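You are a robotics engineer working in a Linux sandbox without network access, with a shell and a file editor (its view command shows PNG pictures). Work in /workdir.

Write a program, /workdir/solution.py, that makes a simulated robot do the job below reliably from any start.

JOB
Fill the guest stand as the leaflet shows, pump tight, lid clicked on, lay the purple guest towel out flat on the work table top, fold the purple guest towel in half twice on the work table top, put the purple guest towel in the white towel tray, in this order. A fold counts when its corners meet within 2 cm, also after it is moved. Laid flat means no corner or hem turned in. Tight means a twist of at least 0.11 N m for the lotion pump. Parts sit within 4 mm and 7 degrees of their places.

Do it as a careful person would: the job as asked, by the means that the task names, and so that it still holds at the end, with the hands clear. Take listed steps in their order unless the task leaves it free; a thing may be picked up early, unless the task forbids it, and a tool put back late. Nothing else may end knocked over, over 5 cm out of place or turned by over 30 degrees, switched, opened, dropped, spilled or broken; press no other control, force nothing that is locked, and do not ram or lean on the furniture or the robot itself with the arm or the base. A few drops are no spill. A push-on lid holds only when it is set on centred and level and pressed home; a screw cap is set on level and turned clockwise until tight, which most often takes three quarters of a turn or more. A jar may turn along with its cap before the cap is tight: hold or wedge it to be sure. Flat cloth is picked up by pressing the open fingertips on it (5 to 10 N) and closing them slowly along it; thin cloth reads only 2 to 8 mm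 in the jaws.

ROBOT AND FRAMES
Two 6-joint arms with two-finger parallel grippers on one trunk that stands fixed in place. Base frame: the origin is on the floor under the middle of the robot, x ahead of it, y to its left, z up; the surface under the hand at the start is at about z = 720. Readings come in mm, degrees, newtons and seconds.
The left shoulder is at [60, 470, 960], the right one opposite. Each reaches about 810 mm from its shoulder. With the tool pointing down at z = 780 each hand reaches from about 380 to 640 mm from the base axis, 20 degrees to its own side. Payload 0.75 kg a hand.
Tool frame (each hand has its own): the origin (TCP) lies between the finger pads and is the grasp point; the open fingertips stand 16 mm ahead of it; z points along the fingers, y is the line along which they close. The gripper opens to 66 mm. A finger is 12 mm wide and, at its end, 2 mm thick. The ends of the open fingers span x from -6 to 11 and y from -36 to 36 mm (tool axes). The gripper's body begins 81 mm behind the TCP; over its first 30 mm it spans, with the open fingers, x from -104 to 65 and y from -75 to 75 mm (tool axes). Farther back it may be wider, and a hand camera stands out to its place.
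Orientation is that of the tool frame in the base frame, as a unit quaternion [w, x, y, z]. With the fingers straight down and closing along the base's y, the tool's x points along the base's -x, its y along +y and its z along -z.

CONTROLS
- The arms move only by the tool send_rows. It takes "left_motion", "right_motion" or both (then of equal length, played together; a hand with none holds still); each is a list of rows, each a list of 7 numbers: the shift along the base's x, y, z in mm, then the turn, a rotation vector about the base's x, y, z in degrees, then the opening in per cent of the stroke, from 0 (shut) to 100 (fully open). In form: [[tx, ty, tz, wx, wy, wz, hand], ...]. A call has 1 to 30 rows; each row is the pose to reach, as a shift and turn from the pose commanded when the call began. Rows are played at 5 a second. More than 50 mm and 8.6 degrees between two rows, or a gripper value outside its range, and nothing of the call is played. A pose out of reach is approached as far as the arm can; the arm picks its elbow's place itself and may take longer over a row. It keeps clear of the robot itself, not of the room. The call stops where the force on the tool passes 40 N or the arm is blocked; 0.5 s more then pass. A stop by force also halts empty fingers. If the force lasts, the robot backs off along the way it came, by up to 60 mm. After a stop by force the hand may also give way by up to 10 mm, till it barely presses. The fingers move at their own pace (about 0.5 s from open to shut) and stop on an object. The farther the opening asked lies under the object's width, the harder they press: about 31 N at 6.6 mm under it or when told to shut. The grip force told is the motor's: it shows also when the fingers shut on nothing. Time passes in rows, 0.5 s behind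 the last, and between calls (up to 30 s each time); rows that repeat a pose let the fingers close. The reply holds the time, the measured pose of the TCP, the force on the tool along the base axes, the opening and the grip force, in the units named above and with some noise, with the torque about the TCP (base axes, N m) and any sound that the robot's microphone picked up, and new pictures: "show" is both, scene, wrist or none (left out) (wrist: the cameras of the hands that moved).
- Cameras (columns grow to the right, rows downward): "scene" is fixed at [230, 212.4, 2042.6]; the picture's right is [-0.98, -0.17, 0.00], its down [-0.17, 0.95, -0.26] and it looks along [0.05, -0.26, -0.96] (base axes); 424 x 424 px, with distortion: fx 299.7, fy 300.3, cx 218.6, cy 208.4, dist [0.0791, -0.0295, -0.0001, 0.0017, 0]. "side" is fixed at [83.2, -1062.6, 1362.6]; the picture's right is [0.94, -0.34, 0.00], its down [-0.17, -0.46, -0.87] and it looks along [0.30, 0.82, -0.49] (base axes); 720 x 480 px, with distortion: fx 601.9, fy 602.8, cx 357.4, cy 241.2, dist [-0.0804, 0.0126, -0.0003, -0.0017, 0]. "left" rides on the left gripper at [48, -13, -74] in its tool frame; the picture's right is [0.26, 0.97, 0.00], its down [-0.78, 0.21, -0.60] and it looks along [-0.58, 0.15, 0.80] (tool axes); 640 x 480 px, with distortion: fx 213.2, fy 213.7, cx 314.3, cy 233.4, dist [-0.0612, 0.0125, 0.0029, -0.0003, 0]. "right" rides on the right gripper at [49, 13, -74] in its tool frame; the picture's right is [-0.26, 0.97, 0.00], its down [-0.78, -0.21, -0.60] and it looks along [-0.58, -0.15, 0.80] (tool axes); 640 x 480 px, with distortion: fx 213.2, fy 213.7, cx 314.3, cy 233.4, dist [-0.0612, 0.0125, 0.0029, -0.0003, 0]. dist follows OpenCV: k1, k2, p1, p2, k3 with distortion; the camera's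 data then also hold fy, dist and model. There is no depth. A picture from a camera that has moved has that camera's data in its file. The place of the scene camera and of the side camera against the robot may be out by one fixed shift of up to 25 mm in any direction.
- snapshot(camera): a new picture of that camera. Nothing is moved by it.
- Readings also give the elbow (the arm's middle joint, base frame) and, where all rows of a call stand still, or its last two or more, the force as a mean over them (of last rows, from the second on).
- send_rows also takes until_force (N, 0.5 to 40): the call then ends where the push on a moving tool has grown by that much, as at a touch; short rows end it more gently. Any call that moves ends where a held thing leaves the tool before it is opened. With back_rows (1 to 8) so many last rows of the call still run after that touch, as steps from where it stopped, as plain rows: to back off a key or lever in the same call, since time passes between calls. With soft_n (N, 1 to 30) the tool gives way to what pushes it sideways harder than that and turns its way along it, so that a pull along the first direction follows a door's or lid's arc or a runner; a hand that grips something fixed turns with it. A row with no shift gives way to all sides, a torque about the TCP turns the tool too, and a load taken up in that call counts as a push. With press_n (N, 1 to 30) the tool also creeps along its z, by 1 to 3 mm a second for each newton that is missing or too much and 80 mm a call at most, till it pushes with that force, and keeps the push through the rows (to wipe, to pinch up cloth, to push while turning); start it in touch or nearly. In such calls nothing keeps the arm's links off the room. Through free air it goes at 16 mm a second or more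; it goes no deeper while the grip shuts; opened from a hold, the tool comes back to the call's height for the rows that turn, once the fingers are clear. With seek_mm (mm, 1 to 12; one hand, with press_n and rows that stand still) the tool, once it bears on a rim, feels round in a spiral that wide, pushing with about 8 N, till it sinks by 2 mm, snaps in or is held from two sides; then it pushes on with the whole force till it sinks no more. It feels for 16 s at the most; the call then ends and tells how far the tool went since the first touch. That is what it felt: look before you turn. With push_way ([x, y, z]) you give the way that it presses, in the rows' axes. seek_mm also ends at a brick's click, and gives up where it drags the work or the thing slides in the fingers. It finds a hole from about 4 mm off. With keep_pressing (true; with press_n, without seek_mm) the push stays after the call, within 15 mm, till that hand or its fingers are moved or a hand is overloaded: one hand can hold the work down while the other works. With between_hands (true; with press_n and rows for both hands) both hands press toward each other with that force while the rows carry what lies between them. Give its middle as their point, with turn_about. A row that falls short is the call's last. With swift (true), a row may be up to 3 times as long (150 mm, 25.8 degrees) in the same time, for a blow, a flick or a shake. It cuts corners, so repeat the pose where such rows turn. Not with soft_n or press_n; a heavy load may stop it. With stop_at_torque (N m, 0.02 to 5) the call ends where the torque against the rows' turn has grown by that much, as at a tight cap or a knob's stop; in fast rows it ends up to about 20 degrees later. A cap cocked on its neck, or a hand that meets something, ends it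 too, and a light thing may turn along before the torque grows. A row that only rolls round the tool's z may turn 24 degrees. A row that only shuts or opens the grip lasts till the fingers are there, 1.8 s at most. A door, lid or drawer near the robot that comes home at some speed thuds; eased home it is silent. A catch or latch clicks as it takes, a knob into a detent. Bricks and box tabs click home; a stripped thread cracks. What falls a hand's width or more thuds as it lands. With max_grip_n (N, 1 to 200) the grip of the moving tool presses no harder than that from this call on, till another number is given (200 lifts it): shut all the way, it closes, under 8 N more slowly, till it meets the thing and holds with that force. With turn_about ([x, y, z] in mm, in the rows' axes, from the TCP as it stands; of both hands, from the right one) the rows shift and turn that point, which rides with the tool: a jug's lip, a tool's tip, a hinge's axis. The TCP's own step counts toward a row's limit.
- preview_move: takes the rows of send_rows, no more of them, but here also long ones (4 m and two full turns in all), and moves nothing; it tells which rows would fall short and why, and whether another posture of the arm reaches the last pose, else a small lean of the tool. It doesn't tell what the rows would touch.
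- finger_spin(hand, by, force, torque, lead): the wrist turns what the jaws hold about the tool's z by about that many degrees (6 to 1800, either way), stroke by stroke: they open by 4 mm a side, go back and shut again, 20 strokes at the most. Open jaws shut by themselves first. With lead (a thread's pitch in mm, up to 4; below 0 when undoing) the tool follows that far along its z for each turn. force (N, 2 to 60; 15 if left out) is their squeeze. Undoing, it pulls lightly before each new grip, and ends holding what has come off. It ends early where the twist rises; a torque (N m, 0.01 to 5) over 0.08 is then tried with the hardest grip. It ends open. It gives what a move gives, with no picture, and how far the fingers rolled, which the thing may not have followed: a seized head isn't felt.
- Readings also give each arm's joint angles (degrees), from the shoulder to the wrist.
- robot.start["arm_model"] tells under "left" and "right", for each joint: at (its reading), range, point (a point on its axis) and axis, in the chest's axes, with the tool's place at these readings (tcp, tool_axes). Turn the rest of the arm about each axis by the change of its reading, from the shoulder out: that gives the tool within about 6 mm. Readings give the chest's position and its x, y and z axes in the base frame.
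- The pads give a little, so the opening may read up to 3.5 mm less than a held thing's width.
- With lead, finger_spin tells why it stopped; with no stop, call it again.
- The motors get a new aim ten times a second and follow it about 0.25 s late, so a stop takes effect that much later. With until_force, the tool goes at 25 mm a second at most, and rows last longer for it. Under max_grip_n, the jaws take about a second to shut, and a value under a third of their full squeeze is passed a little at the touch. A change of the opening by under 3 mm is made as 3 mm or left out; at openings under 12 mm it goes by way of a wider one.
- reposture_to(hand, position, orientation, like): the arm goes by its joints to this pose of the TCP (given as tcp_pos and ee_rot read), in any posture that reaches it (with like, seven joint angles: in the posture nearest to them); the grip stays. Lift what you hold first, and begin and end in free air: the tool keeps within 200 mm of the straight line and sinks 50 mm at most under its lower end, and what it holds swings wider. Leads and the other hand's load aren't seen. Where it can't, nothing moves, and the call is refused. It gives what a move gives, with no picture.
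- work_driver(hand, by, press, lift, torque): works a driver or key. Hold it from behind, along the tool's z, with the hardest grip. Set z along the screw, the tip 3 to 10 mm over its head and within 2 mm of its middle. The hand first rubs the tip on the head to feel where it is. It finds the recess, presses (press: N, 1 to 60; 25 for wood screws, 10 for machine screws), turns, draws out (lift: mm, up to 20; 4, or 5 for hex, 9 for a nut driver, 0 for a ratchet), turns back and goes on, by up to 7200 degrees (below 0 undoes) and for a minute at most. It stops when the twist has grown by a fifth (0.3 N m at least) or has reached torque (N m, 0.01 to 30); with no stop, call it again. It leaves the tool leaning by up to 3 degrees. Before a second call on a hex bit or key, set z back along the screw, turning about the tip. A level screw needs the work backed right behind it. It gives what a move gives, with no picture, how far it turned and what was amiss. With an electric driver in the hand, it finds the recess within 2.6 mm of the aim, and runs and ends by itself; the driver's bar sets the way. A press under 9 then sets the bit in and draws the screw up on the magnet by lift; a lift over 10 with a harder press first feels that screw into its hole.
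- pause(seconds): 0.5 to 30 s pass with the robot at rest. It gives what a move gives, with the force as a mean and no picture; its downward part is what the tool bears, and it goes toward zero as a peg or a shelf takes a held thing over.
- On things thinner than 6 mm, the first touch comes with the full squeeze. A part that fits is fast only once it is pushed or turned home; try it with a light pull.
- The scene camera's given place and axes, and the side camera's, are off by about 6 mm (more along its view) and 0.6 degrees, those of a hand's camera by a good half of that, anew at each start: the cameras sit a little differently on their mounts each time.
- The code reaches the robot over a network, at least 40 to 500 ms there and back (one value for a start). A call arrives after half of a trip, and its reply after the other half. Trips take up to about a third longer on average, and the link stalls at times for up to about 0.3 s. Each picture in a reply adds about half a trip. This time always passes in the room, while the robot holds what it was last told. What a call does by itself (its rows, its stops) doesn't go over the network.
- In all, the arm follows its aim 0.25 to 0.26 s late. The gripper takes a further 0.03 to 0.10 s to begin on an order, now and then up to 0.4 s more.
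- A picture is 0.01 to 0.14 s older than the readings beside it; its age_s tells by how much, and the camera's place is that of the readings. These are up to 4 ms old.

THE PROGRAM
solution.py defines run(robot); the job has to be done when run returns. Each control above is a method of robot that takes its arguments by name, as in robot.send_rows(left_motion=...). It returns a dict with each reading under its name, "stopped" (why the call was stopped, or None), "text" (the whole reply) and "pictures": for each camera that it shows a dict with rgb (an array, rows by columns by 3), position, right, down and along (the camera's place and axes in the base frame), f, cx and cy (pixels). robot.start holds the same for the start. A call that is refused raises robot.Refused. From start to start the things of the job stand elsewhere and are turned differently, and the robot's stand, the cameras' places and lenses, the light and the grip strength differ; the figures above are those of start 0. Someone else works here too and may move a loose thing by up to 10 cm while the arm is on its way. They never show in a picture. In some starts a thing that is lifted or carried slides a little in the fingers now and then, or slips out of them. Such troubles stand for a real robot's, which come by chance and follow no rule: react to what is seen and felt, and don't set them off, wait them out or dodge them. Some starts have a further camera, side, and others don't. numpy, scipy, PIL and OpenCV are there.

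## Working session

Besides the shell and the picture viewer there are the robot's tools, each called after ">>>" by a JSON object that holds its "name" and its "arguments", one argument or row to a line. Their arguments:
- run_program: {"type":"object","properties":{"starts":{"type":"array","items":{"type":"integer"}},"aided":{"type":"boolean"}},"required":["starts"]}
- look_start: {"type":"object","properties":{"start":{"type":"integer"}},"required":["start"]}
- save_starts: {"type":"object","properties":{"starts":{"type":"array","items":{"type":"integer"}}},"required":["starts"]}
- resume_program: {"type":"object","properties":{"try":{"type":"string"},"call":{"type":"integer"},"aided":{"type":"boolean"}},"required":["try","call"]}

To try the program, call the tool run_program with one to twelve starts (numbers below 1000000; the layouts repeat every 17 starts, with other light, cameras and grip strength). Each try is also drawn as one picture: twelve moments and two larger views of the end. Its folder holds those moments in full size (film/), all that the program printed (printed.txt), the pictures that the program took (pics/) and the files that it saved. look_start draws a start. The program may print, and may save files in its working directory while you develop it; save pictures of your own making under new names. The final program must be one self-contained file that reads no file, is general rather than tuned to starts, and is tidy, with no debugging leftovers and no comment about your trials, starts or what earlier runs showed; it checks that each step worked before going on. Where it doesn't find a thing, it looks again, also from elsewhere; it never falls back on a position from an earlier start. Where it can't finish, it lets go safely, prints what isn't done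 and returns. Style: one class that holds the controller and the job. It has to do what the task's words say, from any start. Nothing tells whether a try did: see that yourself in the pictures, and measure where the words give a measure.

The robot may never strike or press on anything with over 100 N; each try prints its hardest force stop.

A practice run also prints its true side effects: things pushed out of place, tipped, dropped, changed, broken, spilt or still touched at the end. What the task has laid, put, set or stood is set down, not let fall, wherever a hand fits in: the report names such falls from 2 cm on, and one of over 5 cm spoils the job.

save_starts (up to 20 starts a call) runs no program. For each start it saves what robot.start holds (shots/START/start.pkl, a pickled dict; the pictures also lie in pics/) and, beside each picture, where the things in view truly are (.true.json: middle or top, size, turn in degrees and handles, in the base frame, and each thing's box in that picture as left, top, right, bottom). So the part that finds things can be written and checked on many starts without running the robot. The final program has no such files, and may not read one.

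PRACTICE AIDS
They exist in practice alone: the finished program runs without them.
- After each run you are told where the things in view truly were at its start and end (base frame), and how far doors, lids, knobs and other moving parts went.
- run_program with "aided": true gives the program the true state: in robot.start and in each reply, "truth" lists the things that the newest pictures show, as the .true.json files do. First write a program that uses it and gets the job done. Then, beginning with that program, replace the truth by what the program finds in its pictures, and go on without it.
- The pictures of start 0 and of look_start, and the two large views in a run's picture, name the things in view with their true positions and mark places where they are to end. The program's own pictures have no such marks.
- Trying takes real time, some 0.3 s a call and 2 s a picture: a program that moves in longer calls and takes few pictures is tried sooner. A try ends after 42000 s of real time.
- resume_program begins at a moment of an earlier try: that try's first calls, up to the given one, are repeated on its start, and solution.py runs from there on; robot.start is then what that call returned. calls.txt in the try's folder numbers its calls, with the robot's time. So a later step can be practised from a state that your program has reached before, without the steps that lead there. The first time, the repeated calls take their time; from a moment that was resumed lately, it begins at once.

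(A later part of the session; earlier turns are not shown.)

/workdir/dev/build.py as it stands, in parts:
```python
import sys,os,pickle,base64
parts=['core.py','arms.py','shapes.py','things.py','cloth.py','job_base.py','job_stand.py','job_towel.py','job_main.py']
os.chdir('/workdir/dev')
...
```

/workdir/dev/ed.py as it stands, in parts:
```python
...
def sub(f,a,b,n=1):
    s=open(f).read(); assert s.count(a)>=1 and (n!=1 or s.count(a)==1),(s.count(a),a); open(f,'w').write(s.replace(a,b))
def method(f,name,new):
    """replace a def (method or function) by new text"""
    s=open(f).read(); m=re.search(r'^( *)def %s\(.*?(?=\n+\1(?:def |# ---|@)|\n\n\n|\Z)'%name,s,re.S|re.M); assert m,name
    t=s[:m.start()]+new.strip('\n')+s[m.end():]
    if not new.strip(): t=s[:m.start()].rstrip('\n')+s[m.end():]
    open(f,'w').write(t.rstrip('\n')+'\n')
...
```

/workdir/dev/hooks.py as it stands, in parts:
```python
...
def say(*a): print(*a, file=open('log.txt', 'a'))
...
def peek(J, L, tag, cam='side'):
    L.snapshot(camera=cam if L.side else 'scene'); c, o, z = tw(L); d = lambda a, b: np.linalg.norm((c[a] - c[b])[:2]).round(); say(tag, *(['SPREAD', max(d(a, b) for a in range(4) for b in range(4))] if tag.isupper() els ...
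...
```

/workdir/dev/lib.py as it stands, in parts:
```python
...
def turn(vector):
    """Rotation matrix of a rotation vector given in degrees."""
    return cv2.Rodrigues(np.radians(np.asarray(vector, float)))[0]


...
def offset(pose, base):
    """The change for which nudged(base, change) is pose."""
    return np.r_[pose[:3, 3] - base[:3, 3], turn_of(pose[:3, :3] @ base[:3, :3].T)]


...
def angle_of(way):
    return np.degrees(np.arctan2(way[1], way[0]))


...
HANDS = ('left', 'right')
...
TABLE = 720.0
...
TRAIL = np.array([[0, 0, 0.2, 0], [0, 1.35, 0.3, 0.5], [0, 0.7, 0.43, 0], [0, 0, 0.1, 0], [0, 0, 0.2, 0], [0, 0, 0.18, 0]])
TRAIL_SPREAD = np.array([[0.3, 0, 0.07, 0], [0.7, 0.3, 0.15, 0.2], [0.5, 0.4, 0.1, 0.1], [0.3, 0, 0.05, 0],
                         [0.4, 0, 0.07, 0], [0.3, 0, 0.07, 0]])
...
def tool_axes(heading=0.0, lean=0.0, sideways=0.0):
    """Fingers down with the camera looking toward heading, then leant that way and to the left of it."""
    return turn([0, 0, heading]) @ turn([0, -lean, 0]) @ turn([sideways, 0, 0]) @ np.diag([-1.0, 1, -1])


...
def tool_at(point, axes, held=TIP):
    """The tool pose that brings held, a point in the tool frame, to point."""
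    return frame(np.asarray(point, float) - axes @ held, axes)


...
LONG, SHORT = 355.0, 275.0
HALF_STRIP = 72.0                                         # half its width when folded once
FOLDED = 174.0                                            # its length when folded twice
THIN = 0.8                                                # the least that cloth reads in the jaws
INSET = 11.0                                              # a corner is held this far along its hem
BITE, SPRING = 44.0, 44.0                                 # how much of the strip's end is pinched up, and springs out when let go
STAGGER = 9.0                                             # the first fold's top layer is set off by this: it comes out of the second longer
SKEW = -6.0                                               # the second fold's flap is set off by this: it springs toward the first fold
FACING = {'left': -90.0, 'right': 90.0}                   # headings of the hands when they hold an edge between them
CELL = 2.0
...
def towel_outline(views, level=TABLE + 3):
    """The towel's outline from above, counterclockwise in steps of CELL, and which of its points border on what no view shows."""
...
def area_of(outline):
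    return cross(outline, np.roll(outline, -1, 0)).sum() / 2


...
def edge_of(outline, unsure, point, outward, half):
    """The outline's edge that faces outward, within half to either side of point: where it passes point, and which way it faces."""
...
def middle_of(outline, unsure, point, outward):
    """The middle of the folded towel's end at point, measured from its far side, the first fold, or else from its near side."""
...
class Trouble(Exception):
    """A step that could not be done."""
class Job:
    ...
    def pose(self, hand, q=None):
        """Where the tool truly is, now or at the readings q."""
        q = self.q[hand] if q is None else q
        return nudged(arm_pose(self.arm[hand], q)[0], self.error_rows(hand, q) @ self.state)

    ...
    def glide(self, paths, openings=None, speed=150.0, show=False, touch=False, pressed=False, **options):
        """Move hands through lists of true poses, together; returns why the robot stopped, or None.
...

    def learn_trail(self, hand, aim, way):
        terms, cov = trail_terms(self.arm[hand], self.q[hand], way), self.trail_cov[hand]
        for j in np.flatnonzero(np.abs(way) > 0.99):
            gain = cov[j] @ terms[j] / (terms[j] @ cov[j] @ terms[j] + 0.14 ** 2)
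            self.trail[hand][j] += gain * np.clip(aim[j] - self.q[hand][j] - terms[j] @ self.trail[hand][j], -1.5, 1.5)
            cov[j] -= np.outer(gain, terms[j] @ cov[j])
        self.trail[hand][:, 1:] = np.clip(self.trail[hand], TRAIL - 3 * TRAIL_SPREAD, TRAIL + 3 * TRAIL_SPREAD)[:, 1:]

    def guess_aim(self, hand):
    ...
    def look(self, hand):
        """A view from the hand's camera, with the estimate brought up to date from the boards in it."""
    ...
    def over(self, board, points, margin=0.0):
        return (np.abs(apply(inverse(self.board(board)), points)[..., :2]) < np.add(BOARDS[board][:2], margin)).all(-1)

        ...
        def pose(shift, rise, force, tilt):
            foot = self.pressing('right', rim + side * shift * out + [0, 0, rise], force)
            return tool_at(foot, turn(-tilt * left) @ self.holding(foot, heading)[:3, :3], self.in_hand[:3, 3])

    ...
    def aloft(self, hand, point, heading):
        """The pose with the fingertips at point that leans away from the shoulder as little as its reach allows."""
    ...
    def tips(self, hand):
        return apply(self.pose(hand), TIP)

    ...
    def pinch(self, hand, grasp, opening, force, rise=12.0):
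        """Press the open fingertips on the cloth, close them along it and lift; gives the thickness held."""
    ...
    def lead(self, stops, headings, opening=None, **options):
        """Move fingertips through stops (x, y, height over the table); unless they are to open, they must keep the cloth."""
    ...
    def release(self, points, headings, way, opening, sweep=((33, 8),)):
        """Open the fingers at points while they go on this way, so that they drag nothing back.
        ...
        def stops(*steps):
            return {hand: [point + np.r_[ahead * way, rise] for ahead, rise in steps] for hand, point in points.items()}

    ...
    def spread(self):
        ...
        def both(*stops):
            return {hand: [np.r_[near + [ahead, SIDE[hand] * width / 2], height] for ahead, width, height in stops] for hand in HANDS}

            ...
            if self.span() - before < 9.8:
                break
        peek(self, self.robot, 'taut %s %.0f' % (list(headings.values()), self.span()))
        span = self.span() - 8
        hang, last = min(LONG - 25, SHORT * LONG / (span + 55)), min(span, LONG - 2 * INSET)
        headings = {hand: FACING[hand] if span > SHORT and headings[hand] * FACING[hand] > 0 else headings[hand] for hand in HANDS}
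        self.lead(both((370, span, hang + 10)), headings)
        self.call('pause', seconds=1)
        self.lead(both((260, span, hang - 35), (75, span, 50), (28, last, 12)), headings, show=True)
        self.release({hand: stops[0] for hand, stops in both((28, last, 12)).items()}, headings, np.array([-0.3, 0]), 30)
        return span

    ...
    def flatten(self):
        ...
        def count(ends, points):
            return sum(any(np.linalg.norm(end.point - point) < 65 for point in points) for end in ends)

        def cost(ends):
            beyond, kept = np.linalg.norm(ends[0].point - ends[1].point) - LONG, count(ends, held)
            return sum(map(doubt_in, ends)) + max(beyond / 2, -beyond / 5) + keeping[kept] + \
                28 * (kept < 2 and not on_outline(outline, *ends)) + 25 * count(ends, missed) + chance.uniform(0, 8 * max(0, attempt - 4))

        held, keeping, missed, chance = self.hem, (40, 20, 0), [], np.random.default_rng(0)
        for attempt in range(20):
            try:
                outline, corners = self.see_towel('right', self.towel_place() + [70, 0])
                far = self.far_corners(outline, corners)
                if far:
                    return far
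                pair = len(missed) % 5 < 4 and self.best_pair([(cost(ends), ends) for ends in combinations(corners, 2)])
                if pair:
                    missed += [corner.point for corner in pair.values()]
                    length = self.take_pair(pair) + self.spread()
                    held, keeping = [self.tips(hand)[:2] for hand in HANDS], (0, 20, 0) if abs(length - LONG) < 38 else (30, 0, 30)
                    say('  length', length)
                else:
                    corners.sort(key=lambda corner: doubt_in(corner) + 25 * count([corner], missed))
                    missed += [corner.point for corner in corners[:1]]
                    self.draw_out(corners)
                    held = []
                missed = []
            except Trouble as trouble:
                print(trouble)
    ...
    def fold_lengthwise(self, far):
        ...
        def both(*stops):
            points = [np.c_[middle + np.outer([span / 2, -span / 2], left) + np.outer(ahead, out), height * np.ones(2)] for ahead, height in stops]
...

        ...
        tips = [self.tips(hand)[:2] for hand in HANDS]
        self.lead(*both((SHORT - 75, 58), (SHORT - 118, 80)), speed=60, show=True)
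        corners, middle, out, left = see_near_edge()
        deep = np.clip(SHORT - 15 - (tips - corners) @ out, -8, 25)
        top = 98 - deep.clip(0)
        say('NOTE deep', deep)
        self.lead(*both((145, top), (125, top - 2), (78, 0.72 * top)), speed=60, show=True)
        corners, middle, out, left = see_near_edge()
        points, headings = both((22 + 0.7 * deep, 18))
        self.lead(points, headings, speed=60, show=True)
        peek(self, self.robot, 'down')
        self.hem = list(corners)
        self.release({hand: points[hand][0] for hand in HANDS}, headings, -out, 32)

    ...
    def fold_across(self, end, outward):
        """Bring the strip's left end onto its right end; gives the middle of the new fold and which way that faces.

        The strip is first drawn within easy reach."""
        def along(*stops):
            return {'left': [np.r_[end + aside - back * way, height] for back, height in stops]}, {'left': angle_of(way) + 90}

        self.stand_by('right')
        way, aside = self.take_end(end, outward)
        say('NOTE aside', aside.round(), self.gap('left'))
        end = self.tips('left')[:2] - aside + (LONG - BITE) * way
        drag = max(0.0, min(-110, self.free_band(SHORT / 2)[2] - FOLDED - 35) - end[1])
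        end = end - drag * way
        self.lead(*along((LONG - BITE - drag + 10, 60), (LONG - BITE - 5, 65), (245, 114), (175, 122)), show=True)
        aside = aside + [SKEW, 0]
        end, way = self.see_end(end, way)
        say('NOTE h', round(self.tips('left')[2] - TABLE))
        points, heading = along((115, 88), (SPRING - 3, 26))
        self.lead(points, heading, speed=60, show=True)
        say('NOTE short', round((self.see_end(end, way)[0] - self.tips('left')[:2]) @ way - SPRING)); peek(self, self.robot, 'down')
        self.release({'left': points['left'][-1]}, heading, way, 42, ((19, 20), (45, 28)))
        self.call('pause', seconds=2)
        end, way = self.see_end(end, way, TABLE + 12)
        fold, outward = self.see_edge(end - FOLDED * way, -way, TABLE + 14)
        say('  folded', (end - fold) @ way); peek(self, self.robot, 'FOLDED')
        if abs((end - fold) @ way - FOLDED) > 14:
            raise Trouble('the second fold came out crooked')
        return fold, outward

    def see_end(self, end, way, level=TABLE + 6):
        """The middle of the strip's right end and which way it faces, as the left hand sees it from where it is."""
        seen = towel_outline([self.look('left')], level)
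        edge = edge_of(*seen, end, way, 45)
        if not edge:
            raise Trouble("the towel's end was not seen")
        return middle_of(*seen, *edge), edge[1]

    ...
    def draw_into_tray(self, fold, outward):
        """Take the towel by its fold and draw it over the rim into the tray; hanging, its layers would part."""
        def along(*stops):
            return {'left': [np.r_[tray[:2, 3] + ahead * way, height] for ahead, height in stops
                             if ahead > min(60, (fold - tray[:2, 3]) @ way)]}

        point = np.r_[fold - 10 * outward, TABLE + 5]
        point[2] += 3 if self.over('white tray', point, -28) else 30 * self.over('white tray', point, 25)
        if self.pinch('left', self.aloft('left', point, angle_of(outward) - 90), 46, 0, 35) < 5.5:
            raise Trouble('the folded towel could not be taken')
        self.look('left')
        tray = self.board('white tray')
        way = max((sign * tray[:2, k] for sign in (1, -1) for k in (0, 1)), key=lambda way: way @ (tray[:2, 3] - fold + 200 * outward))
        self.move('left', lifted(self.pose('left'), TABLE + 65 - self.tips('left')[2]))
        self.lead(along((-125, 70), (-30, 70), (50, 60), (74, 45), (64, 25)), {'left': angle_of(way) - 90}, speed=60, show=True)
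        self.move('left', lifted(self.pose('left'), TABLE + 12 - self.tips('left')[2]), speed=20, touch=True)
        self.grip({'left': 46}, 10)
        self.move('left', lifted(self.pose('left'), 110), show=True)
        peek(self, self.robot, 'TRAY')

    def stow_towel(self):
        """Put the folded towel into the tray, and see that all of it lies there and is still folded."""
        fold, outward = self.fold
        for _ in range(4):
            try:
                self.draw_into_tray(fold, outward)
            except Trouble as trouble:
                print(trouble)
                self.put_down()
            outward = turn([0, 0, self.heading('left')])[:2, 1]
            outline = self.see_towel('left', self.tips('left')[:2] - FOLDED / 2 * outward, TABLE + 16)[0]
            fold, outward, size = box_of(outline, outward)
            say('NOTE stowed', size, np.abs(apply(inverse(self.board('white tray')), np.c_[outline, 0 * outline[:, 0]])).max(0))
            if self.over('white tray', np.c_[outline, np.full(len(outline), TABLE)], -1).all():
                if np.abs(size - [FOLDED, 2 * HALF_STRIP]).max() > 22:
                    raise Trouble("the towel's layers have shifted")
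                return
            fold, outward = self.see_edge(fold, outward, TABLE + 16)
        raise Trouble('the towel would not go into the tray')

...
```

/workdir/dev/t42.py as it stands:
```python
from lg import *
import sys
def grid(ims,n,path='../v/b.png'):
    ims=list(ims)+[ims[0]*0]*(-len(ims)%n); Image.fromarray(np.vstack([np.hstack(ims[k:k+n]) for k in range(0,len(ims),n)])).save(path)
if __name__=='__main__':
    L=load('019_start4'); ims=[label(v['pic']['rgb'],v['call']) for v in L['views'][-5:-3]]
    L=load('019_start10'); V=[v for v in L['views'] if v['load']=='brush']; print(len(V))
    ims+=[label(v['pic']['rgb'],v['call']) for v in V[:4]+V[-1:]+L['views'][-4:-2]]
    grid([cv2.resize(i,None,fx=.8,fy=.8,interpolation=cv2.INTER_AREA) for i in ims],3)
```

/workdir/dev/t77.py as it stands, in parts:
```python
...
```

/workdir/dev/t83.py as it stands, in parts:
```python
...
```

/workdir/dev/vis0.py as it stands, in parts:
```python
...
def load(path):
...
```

```bash
cd /workdir/dev
cat > /tmp/p3.py <<'E'
from ed import *
sub('job_base.py','''        self.trail[hand][:, 1:] = np.clip(self.trail[hand], TRAIL - 3 * TRAIL_SPREAD, TRAIL + 3 * TRAIL_SPREAD)[:, 1:]
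''','''        self.aim[hand] = self.aim[hand] - self.trail[hand][:, 0]
        self.trail[hand] = np.clip(self.trail[hand], TRAIL - 2.5 * TRAIL_SPREAD, TRAIL + 2.5 * TRAIL_SPREAD) * [0, 1, 1, 1]
''')
sub('job_base.py','''    def learn_trail(self, hand, aim, way):
''','''    def learn_trail(self, hand, aim, way):
        """Learn from where the joints have stopped; an offset means that the command is not where it was thought to be."""
''')
method('job_towel.py','lead','''    def lead(self, stops, headings, opening=None, within=np.inf, **options):
        """Move fingertips through stops (x, y, height over the table); unless they are to open, they must keep the cloth."""
        for first in (0, -1):
            paths = {hand: [self.aloft(hand, np.add(stop, [0, 0, TABLE]), headings[hand]) for stop in stops[hand][first:]] for hand in stops}
            stopped = self.glide(paths, opening and dict.fromkeys(stops, opening), **{'speed': 80, **options})
            if not opening and min(map(self.gap, stops)) < THIN:
                raise Trouble('the towel slipped')
            say('    led', len(self.robot.log), *[offset(self.pose(hand), paths[hand][-1])[:3] for hand in stops])
            if not stopped and (first or max(np.linalg.norm(offset(paths[hand][-1], self.pose(hand))[:3]) for hand in stops) < within):
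                return
        raise Trouble(f'an arm was stopped: {stopped}')
''')
sub('job_towel.py','''        def cost(ends):
            beyond, kept''','''        def cost(ends):
            beyond, kept''')
sub('job_towel.py','''        held, keeping, missed, chance = self.hem, (40, 20, 0), [], np.random.default_rng(0)
''','''        held, length, turned, missed, chance = self.hem, LONG, True, [], np.random.default_rng(0)
''')
sub('job_towel.py','''                pair = len(missed) % 5 < 4''','''                share = area_of(outline) / (LONG * SHORT)
                if length < LONG - 40 or (attempt and share < 0.62):
                    keeping = (30, 0, 70)
                else:
                    keeping = (25, 30, 0) if turned and share < 0.93 else (0, 30, 15)
                pair = len(missed) % 5 < 4''')
sub('job_towel.py','''                    held, keeping = [self.tips(hand)[:2] for hand in HANDS], (0, 20, 0) if abs(length - LONG) < 38 else (30, 0, 30)
''','''                    held, turned = [self.tips(hand)[:2] for hand in HANDS], not count(pair.values(), held)
''')
sub('job_towel.py','''        self.lead(both((260, span, hang - 35), (75, span, 50), (28, last, 12)), headings, show=True)
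        self.release({hand: stops[0] for hand, stops in both((28, last, 12)).items()}, headings, np.array([-0.3, 0]), 30)
''','''        end = 28 if span > SHORT else 48
        self.lead(both((260, span, hang - 35), (end + 47, span, 50), (end, last, 12)), headings, within=8, show=True)
        self.release({hand: stops[0] for hand, stops in both((end, last, 12)).items()}, headings, np.array([-0.3, 0]), 30)
''')
sub('job_towel.py','''        points, headings = both((22 + 0.7 * deep, 18))
        self.lead(points, headings, speed=60, show=True)
''','''        points, headings = both((26 + 0.3 * deep, 18))
        self.lead(points, headings, within=4, speed=60, show=True)
''')
sub('job_towel.py','''        aside = aside + [SKEW, 0]
''','')
sub('job_towel.py','''        points, heading = along((115, 88), (SPRING - 3, 26))
        self.lead(points, heading, speed=60, show=True)
        say('NOTE short', round((self.see_end(end, way)[0] - self.tips('left')[:2]) @ way - SPRING)); peek(self, self.robot, 'down')
''','''        self.lead(*along((115, 88), (SPRING + 25, 46)), speed=60, show=True)
        for slide in (16, 7):
            say('NOTE slid', round((self.see_end(end, way)[0] - end) @ way))
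            end = end + np.clip((self.see_end(end, way)[0] - end) @ way, -5, slide) * way
            points, heading = along((SPRING, 26))
            self.lead(points, heading, within=4, speed=40, show=True)
        say('NOTE short', round((self.see_end(end, way)[0] - self.tips('left')[:2]) @ way - SPRING)); peek(self, self.robot, 'down')
''')
method('job_towel.py','see_end','''    def see_end(self, end, way, level=TABLE + 6):
        """The middle of the strip's right end and which way it faces, brought up to date if the left hand sees it from where it is."""
        seen = towel_outline([self.look('left')], level)
        edge = edge_of(*seen, end, way, 45)
        if not edge: say('NOTE end unseen')
        return (middle_of(*seen, *edge), edge[1]) if edge else (end, way)
''')
sub('cloth.py','''SKEW = -6.0                                               # the second fold's flap is set off by this: it springs toward the first fold
''','')
sub('cloth.py','BITE, SPRING = 44.0, 44.0 ','BITE, SPRING = 44.0, 33.0 ')
sub('cloth.py','STAGGER = 9.0 ','STAGGER = 10.0')
sub('job_towel.py','''        point = np.r_[fold - 10 * outward, TABLE + 5]
        point[2] += 3 if self.over('white tray', point, -28) else 30 * self.over('white tray', point, 25)
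        if self.pinch('left', self.aloft('left', point, angle_of(outward) - 90), 46, 0, 35) < 5.5:
''','''        bite = (34, 44)[int(self.robot.start['left_tcp_pos'][0] * 10) % 2]; say('NOTE bite', bite)
        point = np.r_[fold - (bite - 10) / 2 * outward, TABLE + 5]
        point[2] += 3 if self.over('white tray', point, -34) else 34 * self.over('white tray', point, 30)
        grasp = tool_at(point, self.aloft('left', point, angle_of(outward) - 90)[:3, :3] @ turn([9, 0, 0]))
        if self.pinch('left', grasp, bite + 10, 5, 35) < 3:
''')
sub('job_towel.py','(50, 60), (74, 45), (64, 25)), {\'left\': angle_of(way) - 90}, speed=60','(50, 60), (76, 45), (67, 25)), {\'left\': angle_of(way) - 90}, within=6, speed=60')
sub('job_towel.py','''np.full(len(outline), TABLE)], -1).all():
                if np.abs(size - [FOLDED, 2 * HALF_STRIP]).max() > 22:
                    raise Trouble("the towel's layers have shifted")
''','''np.full(len(outline), TABLE)], 6).all():
                if np.abs(size - [FOLDED, 2 * HALF_STRIP]).max() > 22:
                    print("The towel's layers may have shifted.")
''')
E
PYTHONPATH=. python /tmp/p3.py && python build.py && python -c "
from lib import *
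print(tool_axes(0)@turn([9,0,0]))" && python dry2.py 0 4; python ss.py 053 2>&1 | grep -A14 -E "start(19|30)" | cut -c1-220 | head -50
```

```text
[[-1.          0.          0.        ]
 [ 0.          0.98768834 -0.15643447]
 [ 0.         -0.15643447 -0.98768834]]
0 [254. -70.] 32.55764119219941 361.99797511332486
NOTE deep [-6. -7.]
NOTE aside [0. 0.] 7
NOTE h 122
NOTE slid 0
NOTE slid 0
NOTE short 0
NOTE bite 34
{'left': array([494.,  30.]), 'right': array([ 294., -160.])} 32.55764119219941
ok 286.5999999999999 4.104867849000001
4 [254. -88.] 32.55764119219941 362.0083130564204
NOTE deep [-6. -7.]
NOTE aside [0. 0.] 7
NOTE h 122
NOTE slid 0
NOTE slid 0
NOTE short 0
NOTE bite 34
{'left': array([494.,  12.]), 'right': array([ 294., -178.])} 32.55764119219941
ok 286.3999999999999 4.378164377999999
start19 | things(0)0 | mug(4)11 NOTE the mug slipped 12 -1! | flask(32)71 -2! | pump(51)113 NOTE the pump slipped 58 STOP142:the held thing left the tool NOTE deep [ 0.6 14.6] NOTE aside [0. 0.] 7.6 NOTE h 121 NOTE short
start20 | things(0)0 | mug(2)6 -2! | flask(18)36 7 -2! | pump(43)87 -0!t | pump(66)141 Htttttt Httttt HttTT | nozzle(120)260 H H | lid(146)316 | toothbrush(156)338 2! | bristles(191)423 G | pot(207)465 4! | dish(228)508 
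    STAND [mug [29 -2 10] yaw -89, flask [29 71 10] yaw -38, pot [-32 -52 10] yaw 26, dish [-34 43 10] yaw -79, soap [-34 43 29] yaw -101, pump [23 71 43] yaw -90, lid [-32 -52 42] yaw 42, brush [ 36 -77 10] yaw -90]
start21 | things(0)0 | mug(2)6 -2! | flask(19)37 -1! | pump(37)72 -1!t | pump(64)131 Htttttt Httttt HttttT | nozzle(115)247 H | lid(128)278 | toothbrush(139)301 -1! | bristles(166)372 G | pot(177)401 STOP182:the arm woul
    STAND [mug [28 -3 10] yaw -85, flask [30 71 10] yaw 168, pot [-31 -53 10] yaw -120, dish [-34 41 10] yaw -82, soap [-35 43 29] yaw -75, pump [24 71 43] yaw -90, lid [-31 -53 42] yaw 61, brush [ 36 -79 10] yaw -89]
start23 | things(0)0 | mug(3)8 -1! | flask(17)38 9 -2! | pump(37)81 -3!t | pump(62)141 Htttttt HtttTT | nozzle(95)223 H | lid(108)253 | toothbrush(120)278 -0! | bristles(153)359 G | pot(169)398 -0! | dish(183)429 1! | li
    STAND [mug [29 -3 10] yaw -89, flask [30 71 10] yaw -123, pot [-31 -52 10] yaw -58, dish [-33 42 10] yaw -89, soap [-33 42 29] yaw -99, pump [25 71 43] yaw -93, lid [-31 -52 42] yaw 48, brush [ 36 -79 10] yaw -90]
start25 | things(0)0 | mug(3)8 -1! | flask(16)33 -0! | pump(31)63 0!t | pump(58)119 Htttttt HttTT | nozzle(91)194 H | lid(101)217 | toothbrush(113)240 -0! | bristles(147)316 G G | pot(173)376 1! | dish(190)408 1! | lid(2
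    STAND [mug [29 -2 10] yaw -91, flask [29 71 10] yaw 120, pot [-31 -52 10] yaw -52, dish [-35 41 10] yaw -89, soap [-38 40 29] yaw -100, pump [23 70 43] yaw -94, lid [-31 -52 42] yaw 43, brush [ 35 -76 10] yaw -91]
start27 | things(0)0 | mug(3)8 -0! | flask(21)45 -4! | pump(36)80 -2!t | pump(68)156 Httttt Htttt HtTtT | nozzle(119)290 H | lid(131)317 STOP136:the force on the tool change | toothbrush(144)345 2! | bristles(181)442 STO
    STAND [mug [28 -4 10] yaw -89, flask [31 71 10] yaw 82, pot [-32 -51 10] yaw -45, dish [-34 43 10] yaw -87, soap [-35 44 29] yaw -85, pump [26 70 43] yaw -85, lid [-32 -51 42] yaw 34, brush [ 36 -77 10] yaw -87]
start28 | things(0)0 | mug(5)14 -2! | flask(21)44 8 -2! | pump(43)86 -1!t | pump(65)140 Htttttt Httttt HT | nozzle(115)252 H | lid(125)267 | toothbrush(139)293 4! 0! | bristles(174)373 G | pot(188)406 0! | dish(207)444 0
    STAND [mug [29 -4 10] yaw -90, flask [31 69 10] yaw -146, pot [-33 -51 10] yaw -177, dish [-33 43 10] yaw -90, soap [-35 42 29] yaw -100, pump [26 70 43] yaw -98, lid [-33 -51 42] yaw 46, brush [ 36 -77 10] yaw -90]
start30 | things(0)0 | mug(4)10 -1! | flask(20)42 -1! | pump(37)77 -0!t | pump(65)139 Htttttt Httttt HttTT | nozzle(120)262 H H | lid(143)314 | toothbrush(153)335 1! | bristles(185)411 G | pot(197)442 -1! | dish(214)478 
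    STAND [mug [29 -4 10] yaw -89, flask [29 71 10] yaw 167, pot [-31 -53 10] yaw 149, dish [ 5 20 122] tilt 59 yaw -94, soap [-77 51 -1] tilt 55 yaw 148, pump [24 71 43] yaw -90, lid [-31 -53 42] yaw 48, brush [ 37 -78 
start31 | things(0)0 | mug(2)6 -2! | flask(17)35 -1! | pump(33)69 -2!t | pump(59)128 Htttttt HttttT | nozzle(96)214 H | lid(106)235 | toothbrush(117)258 -2! | bristles(147)332 G | pot(162)368 6 7 5 5 2! | dish(199)438 3!
    STAND [mug [30 -2 10] yaw -87, flask [30 70 10] yaw -134, pot [-31 -52 10] yaw 150, dish [-34 42 10] yaw -81, soap [-34 43 29] yaw -87, pump [25 71 43] yaw -92, lid [-31 -52 42] yaw 46, brush [ 35 -77 10] yaw -91]
start32 | things(0)0 | mug(2)6 -1! | flask(22)39 0! | pump(35)68 -2!t | pump(61)123 Htttttt Httttt HT | nozzle(113)236 H | lid(122)250 | toothbrush(132)270 -1! | bristles(165)342 G | pot(178)373 5 6 5 5 7 3! | dish(230)4
    STAND [mug [28 -3 10] yaw -91, flask [31 71 10] yaw -124, pot [-31 -52 10] yaw 53, dish [-33 42 10] yaw -92, soap [-33 41 29] yaw -101, pump [25 71 43] yaw -92, lid [-31 -52 42] yaw 63, brush [ 37 -77 10] yaw -91]
start33 | things(0)0 | mug(2)6 0! | flask(20)40 1! | pump(41)80 -0!t | pump(69)142 Htttttt H Httttt HttTT | nozzle(129)278 H H | lid(150)326 | toothbrush(162)350 2! | bristles(200)441 G | pot(217)481 -1! | dish(236)519 7
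    STAND [mug [29 -3 10] yaw -87, flask [29 70 10] yaw -70, pot [-31 -52 10] yaw 140, dish [-33 43 10] yaw -79, soap [-30 44 29] yaw -90, pump [24 70 43] yaw -89, lid [-31 -52 42] yaw 38, brush [ 37 -77 10] yaw -92]
```

```bash
cd /workdir/dev && grep -n -B14 -A12 "NOTE the pump slipped" ../runs/053_start19/log.txt | cut -c1-200; grep -n -A22 "== lay the soap" ../runs/053_start30/log.txt | cut -c1-330
```

```text
11-  seated [1.1 0.1 1. ] [-1.9, -0.6, 6.0]
12-check mug [0.3 0.1 1.3] 0.74 TRUE mug [29. -3. 10.] tilt 0 yaw -101.0
13-== stand the flask in its well (32) 71.3
14-    load 1 0.85 [-0.  -0.1 48.7] [ 0.1 -0.2]
15-    load 1 0.78 [-0.  -0.1 48.7] [ 0.2 -0.1]
16-    load 1 0.75 [-0.  -0.1 48.6] [-0.1  0.2]
17-    load 1 0.78 [-0.  -0.1 48.6] [-0.2  0. ]
18-    load 1 0.78 [-0.  -0.1 48.6] [-0.1  0. ]
19-    load 1 0.75 [-0.  -0.1 48.6] [-0.2  0.3]
20-  aligned 5 [-1.4 -1.3 -0.6]
21-  lowered -1.5518513338780622 [-1.1 -0.8  4.4] [-4.9, -1.5, -2.5]
22-  seated [-1.2 -0.6  0.6] [-2.2, -1.1, 7.6]
23-check flask [-1.2 -0.4  0.3] 0.57 TRUE flask [29. 70. 10.] tilt 0 yaw -80.0
24-== set the pump on the flask (51) 113.1
25:NOTE the pump slipped 58
26-Traceback (most recent call last):
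27-  File "solution.py", line 2353, in body
28-    try: J.work()
29-         ~~~~~~^^
30-  File "solution.py", line 2271, in work
31-    self.attempt(*steps[0][1:])
32-    ~~~~~~~~~~~~^^^^^^^^^^^^^^^
33-  File "solution.py", line 2241, in attempt
34-    return step(*names)
35-  File "solution.py", line 1505, in set_pump
36-    view = self.locate('pump', self.where('pump'), 110, 210)
37-  File "solution.py", line 1133, in locate
178:== lay the soap in its dish (246) 544.2
179-    load 1 0.86 [ 7.6 -0.1 22.9] [ 2.5 -3.1]
180-    load 1 0.81 [ 8.  -0.1 22.2] [-0.7  0.5]
181-    load 1 0.78 [ 8.  -0.1 22. ] [ 0.6 -0.1]
182-    load 1 0.78 [ 8.1 -0.1 22. ] [ 0.4 -0.4]
183-    load 1 0.75 [ 8.1 -0.1 21.9] [ 0.1 -0.1]
184-  aligned 4 [ 0.4  0.1 -0.1]
185-  lowered 1.2068143510771279 [ 0.1 -1.3  1.2] [-2.0, -2.1, 5.5]
186-  seated [ 1.5 -1.1  0.9] [1.0, -1.0, 3.0]
187-check soap [ 0.  0. -0.] 0.0 TRUE soap [-30.  41.  55.] tilt 1 yaw 108.0
188-check again [ 0.8 -1.7  0. ] 0.09
189-STAND ['mug [29. -4. 10.] tilt 0 yaw -89.0', 'flask [29. 71. 10.] tilt 0 yaw 167.0', 'pot [-31. -53.  10.] tilt 0 yaw 149.0', 'dish [  5.  20. 122.] tilt 59 yaw -94.0', 'soap [-77.  51.  -1.] tilt 55 yaw 148.0', 'pump [24. 71. 43.] tilt 0 yaw -90.0', 'lid [-31. -53.  42.] tilt 0 yaw 48.0', 'brush [ 37. -78.  10.] tilt 0 yaw 
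190-== find the towel tray (265) 592.5
191-== lay the towel out and fold it twice (267) 600.7
192-outline 0.2 [([294, -282], 85, 3), ([518, -140], 72, 8), ([436, -122], 120, 2), ([319, -182], 87, 3)]
193-seen 270 (270) [[294, -81, 724], [369, -193, 723], [294, -280, 723], [506, -142, 723]] 0.3 778.0 gap 66.0 65.3
194-outline 0.16 [([294, -283], 84, 3), ([495, -182], 53, 2), ([433, -113], 96, 8), ([364, -113], 36, 5), ([349, -167], 9, 3)]
195-seen 274 (274) [[294, -82, 723], [369, -193, 723], [294, -280, 723], [507, -142, 723]] 0.31 774.0 gap 66.0 65.3
196-outline 0.19 [([515, -146], 83, 6), ([373, -134], 6, 3), ([367, -165], 134, 9), ([327, -192], 117, 9), ([293, -282], 85, 2)]
197-seen 280 (280) [[294, -82, 723], [369, -193, 723], [294, -280, 723], [507, -142, 723]] 0.31 774.0 gap 66.0 65.3
198-  STOP 282 stopped in row 7 (right hand): the force on the tool passed its limit at 40 N (the readings are from after the stop); the commanded pose is now the measured one ['stops so far: 1, the hardest at 40 N', 'stopped in row 7 (right hand): the force on the tool passed its limit at 40 N (the readings are from after the s
199-  STOP 284 stopped in row 3 (right hand): the force on the tool passed its limit at 40 N (the readings are from after the stop); the commanded pose is now the measured one ['stops so far: 2, the hardest at 40 N', 'stopped in row 3 (right hand): the force on the tool passed its limit at 40 N (the readings are from after the s
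200-  STOP 285 stopped in row 11 (right hand): the force on the tool passed its limit at 51 N (the readings are from after the stop); the commanded pose is now the measured one ['stops so far: 3, the hardest at 51 N', 'stopped in row 11 (right hand): the force on the tool passed its limit at 51 N (the readings are from after the
```

```bash
cd /workdir/dev; grep -c "within=" job_towel.py; head -11 ../runs/053_start19/log.txt | cut -c1-200; cat ../runs/053_start19/printed.txt | head; python - <<'E'
import pickle,numpy as np
L=pickle.load(open('../runs/053_start19/log.pkl','rb'))
for k in list(range(8,16))+list(range(52,64)):
    e=L['log'][k-1]; r=e['reply']; n='tooth mug' if k<30 else 'lotion pump'
    t=[(t['centre'],t['tilt']) for t in r.get('truth') or [] if t['name']==n]
    print(k,e['name'],r.get('time'),r.get('right_tcp_pos'),r.get('right_opening'),r.get('right_finger_force'),list(r['pictures']),t if r['pictures'] else '',r.get('stopped'),[l for l in r['text'].splitlines() if l.startswith('heard')])
E
```

```text
5
== find the things (0) 0.0
== stand the mug in its well (4) 11.1
    load 23 0.2 [ 1.2 -0.2 66.1] [ 0.  -0.1]
NOTE the mug slipped 12
    load 1 0.88 [ 2.1 -0.  62.2] [ 0.6 -0.2]
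    load 1 0.91 [ 2.2 -0.1 62.1] [0.5 0.2]
    load 1 0.91 [ 2.2 -0.1 62. ] [ 0.1 -0.2]
    load 1 0.91 [ 2.2 -0.1 62. ] [-0.1 -0.1]
  aligned 3 [-0.1  0.1  0.9]
  lowered -1.4167463282742574 [-0.8  0.3  4.6] [-3.2, -0.2, -1.3]
  seated [1.1 0.1 1. ] [-1.9, -0.6, 6.0]
the mug slipped; trying again
the pump slipped; trying again
CRASH error("OpenCV(4.12.0) /io/opencv/modules/imgproc/src/imgwarp.cpp:1703: error: (-215:Assertion failed) !_map1.empty() in function 'remap'\n")
8 send_rows 20.1 [367.2, -459.6, 792.6] 66.1 0.1 []  None []
9 send_rows 21.4 [372.8, -460.2, 794.9] 66.1 0.1 []  None []
10 send_rows 22.8 [369.3, -459.9, 793.6] 66.1 0.1 []  None []
11 send_rows 24.9 [369.2, -459.8, 793.6] 49.5 30.9 []  None []
12 send_rows 28.9 [539.7, -443.7, 825.1] 49.0 29.6 ['right'] [([539.0, -444.0, 807.0], 2)] None []
13 send_rows 31.1 [540.6, -443.5, 844.8] 49.0 29.8 []  None []
14 send_rows 35.0 [362.9, -490.2, 807.1] 49.0 29.6 ['right'] [([363.0, -491.0, 789.0], 2)] None []
15 send_rows 36.7 [365.7, -491.3, 800.1] 49.0 30.1 []  None []
52 send_rows 116.5 [397.4, -549.3, 852.4] 66.1 0.1 ['right'] [([354.0, -542.0, 759.0], 0)] None []
53 send_rows 118.9 [360.4, -541.4, 838.4] 43.0 0.0 ['right'] [([354.0, -542.0, 759.0], 0)] None []
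54 send_rows 120.7 [360.3, -539.7, 815.2] 43.0 0.1 ['right'] [([354.0, -542.0, 759.0], 0)] None []
55 send_rows 123.8 [360.2, -540.3, 780.4] 43.0 0.0 []  None []
56 send_rows 125.8 [359.9, -540.4, 780.4] 25.9 29.5 []  None []
57 send_rows 128.8 [359.9, -540.0, 837.3] 16.9 11.1 []  None []
58 send_rows 134.6 [537.4, -375.0, 874.0] 16.9 11.6 ['right'] [([543.0, -378.0, 829.0], 1)] None []
59 send_rows 136.9 [536.9, -373.1, 874.0] 66.1 0.1 []  None []
60 send_rows 143.1 [574.8, -381.2, 849.8] 66.1 0.0 ['right'] [([589.0, -257.0, 731.0], 90)] None []
61 send_rows 144.8 [574.7, -381.2, 849.7] 66.1 0.1 []  None []
62 send_rows 146.8 [575.4, -380.2, 938.2] 66.1 0.1 []  None []
63 send_rows 150.9 [575.6, -380.2, 938.1] 66.1 0.1 ['left'] [([589.0, -257.0, 731.0], 90)] None []
```

```bash
cd /workdir/dev && S=0.75 W=4 CAM=right python t77.py 053_start19:11,12,13,14,53,54,55,56,57,58,59,60,61 053_start30:259,260,261,262,263,264,265
```

```text
9
```

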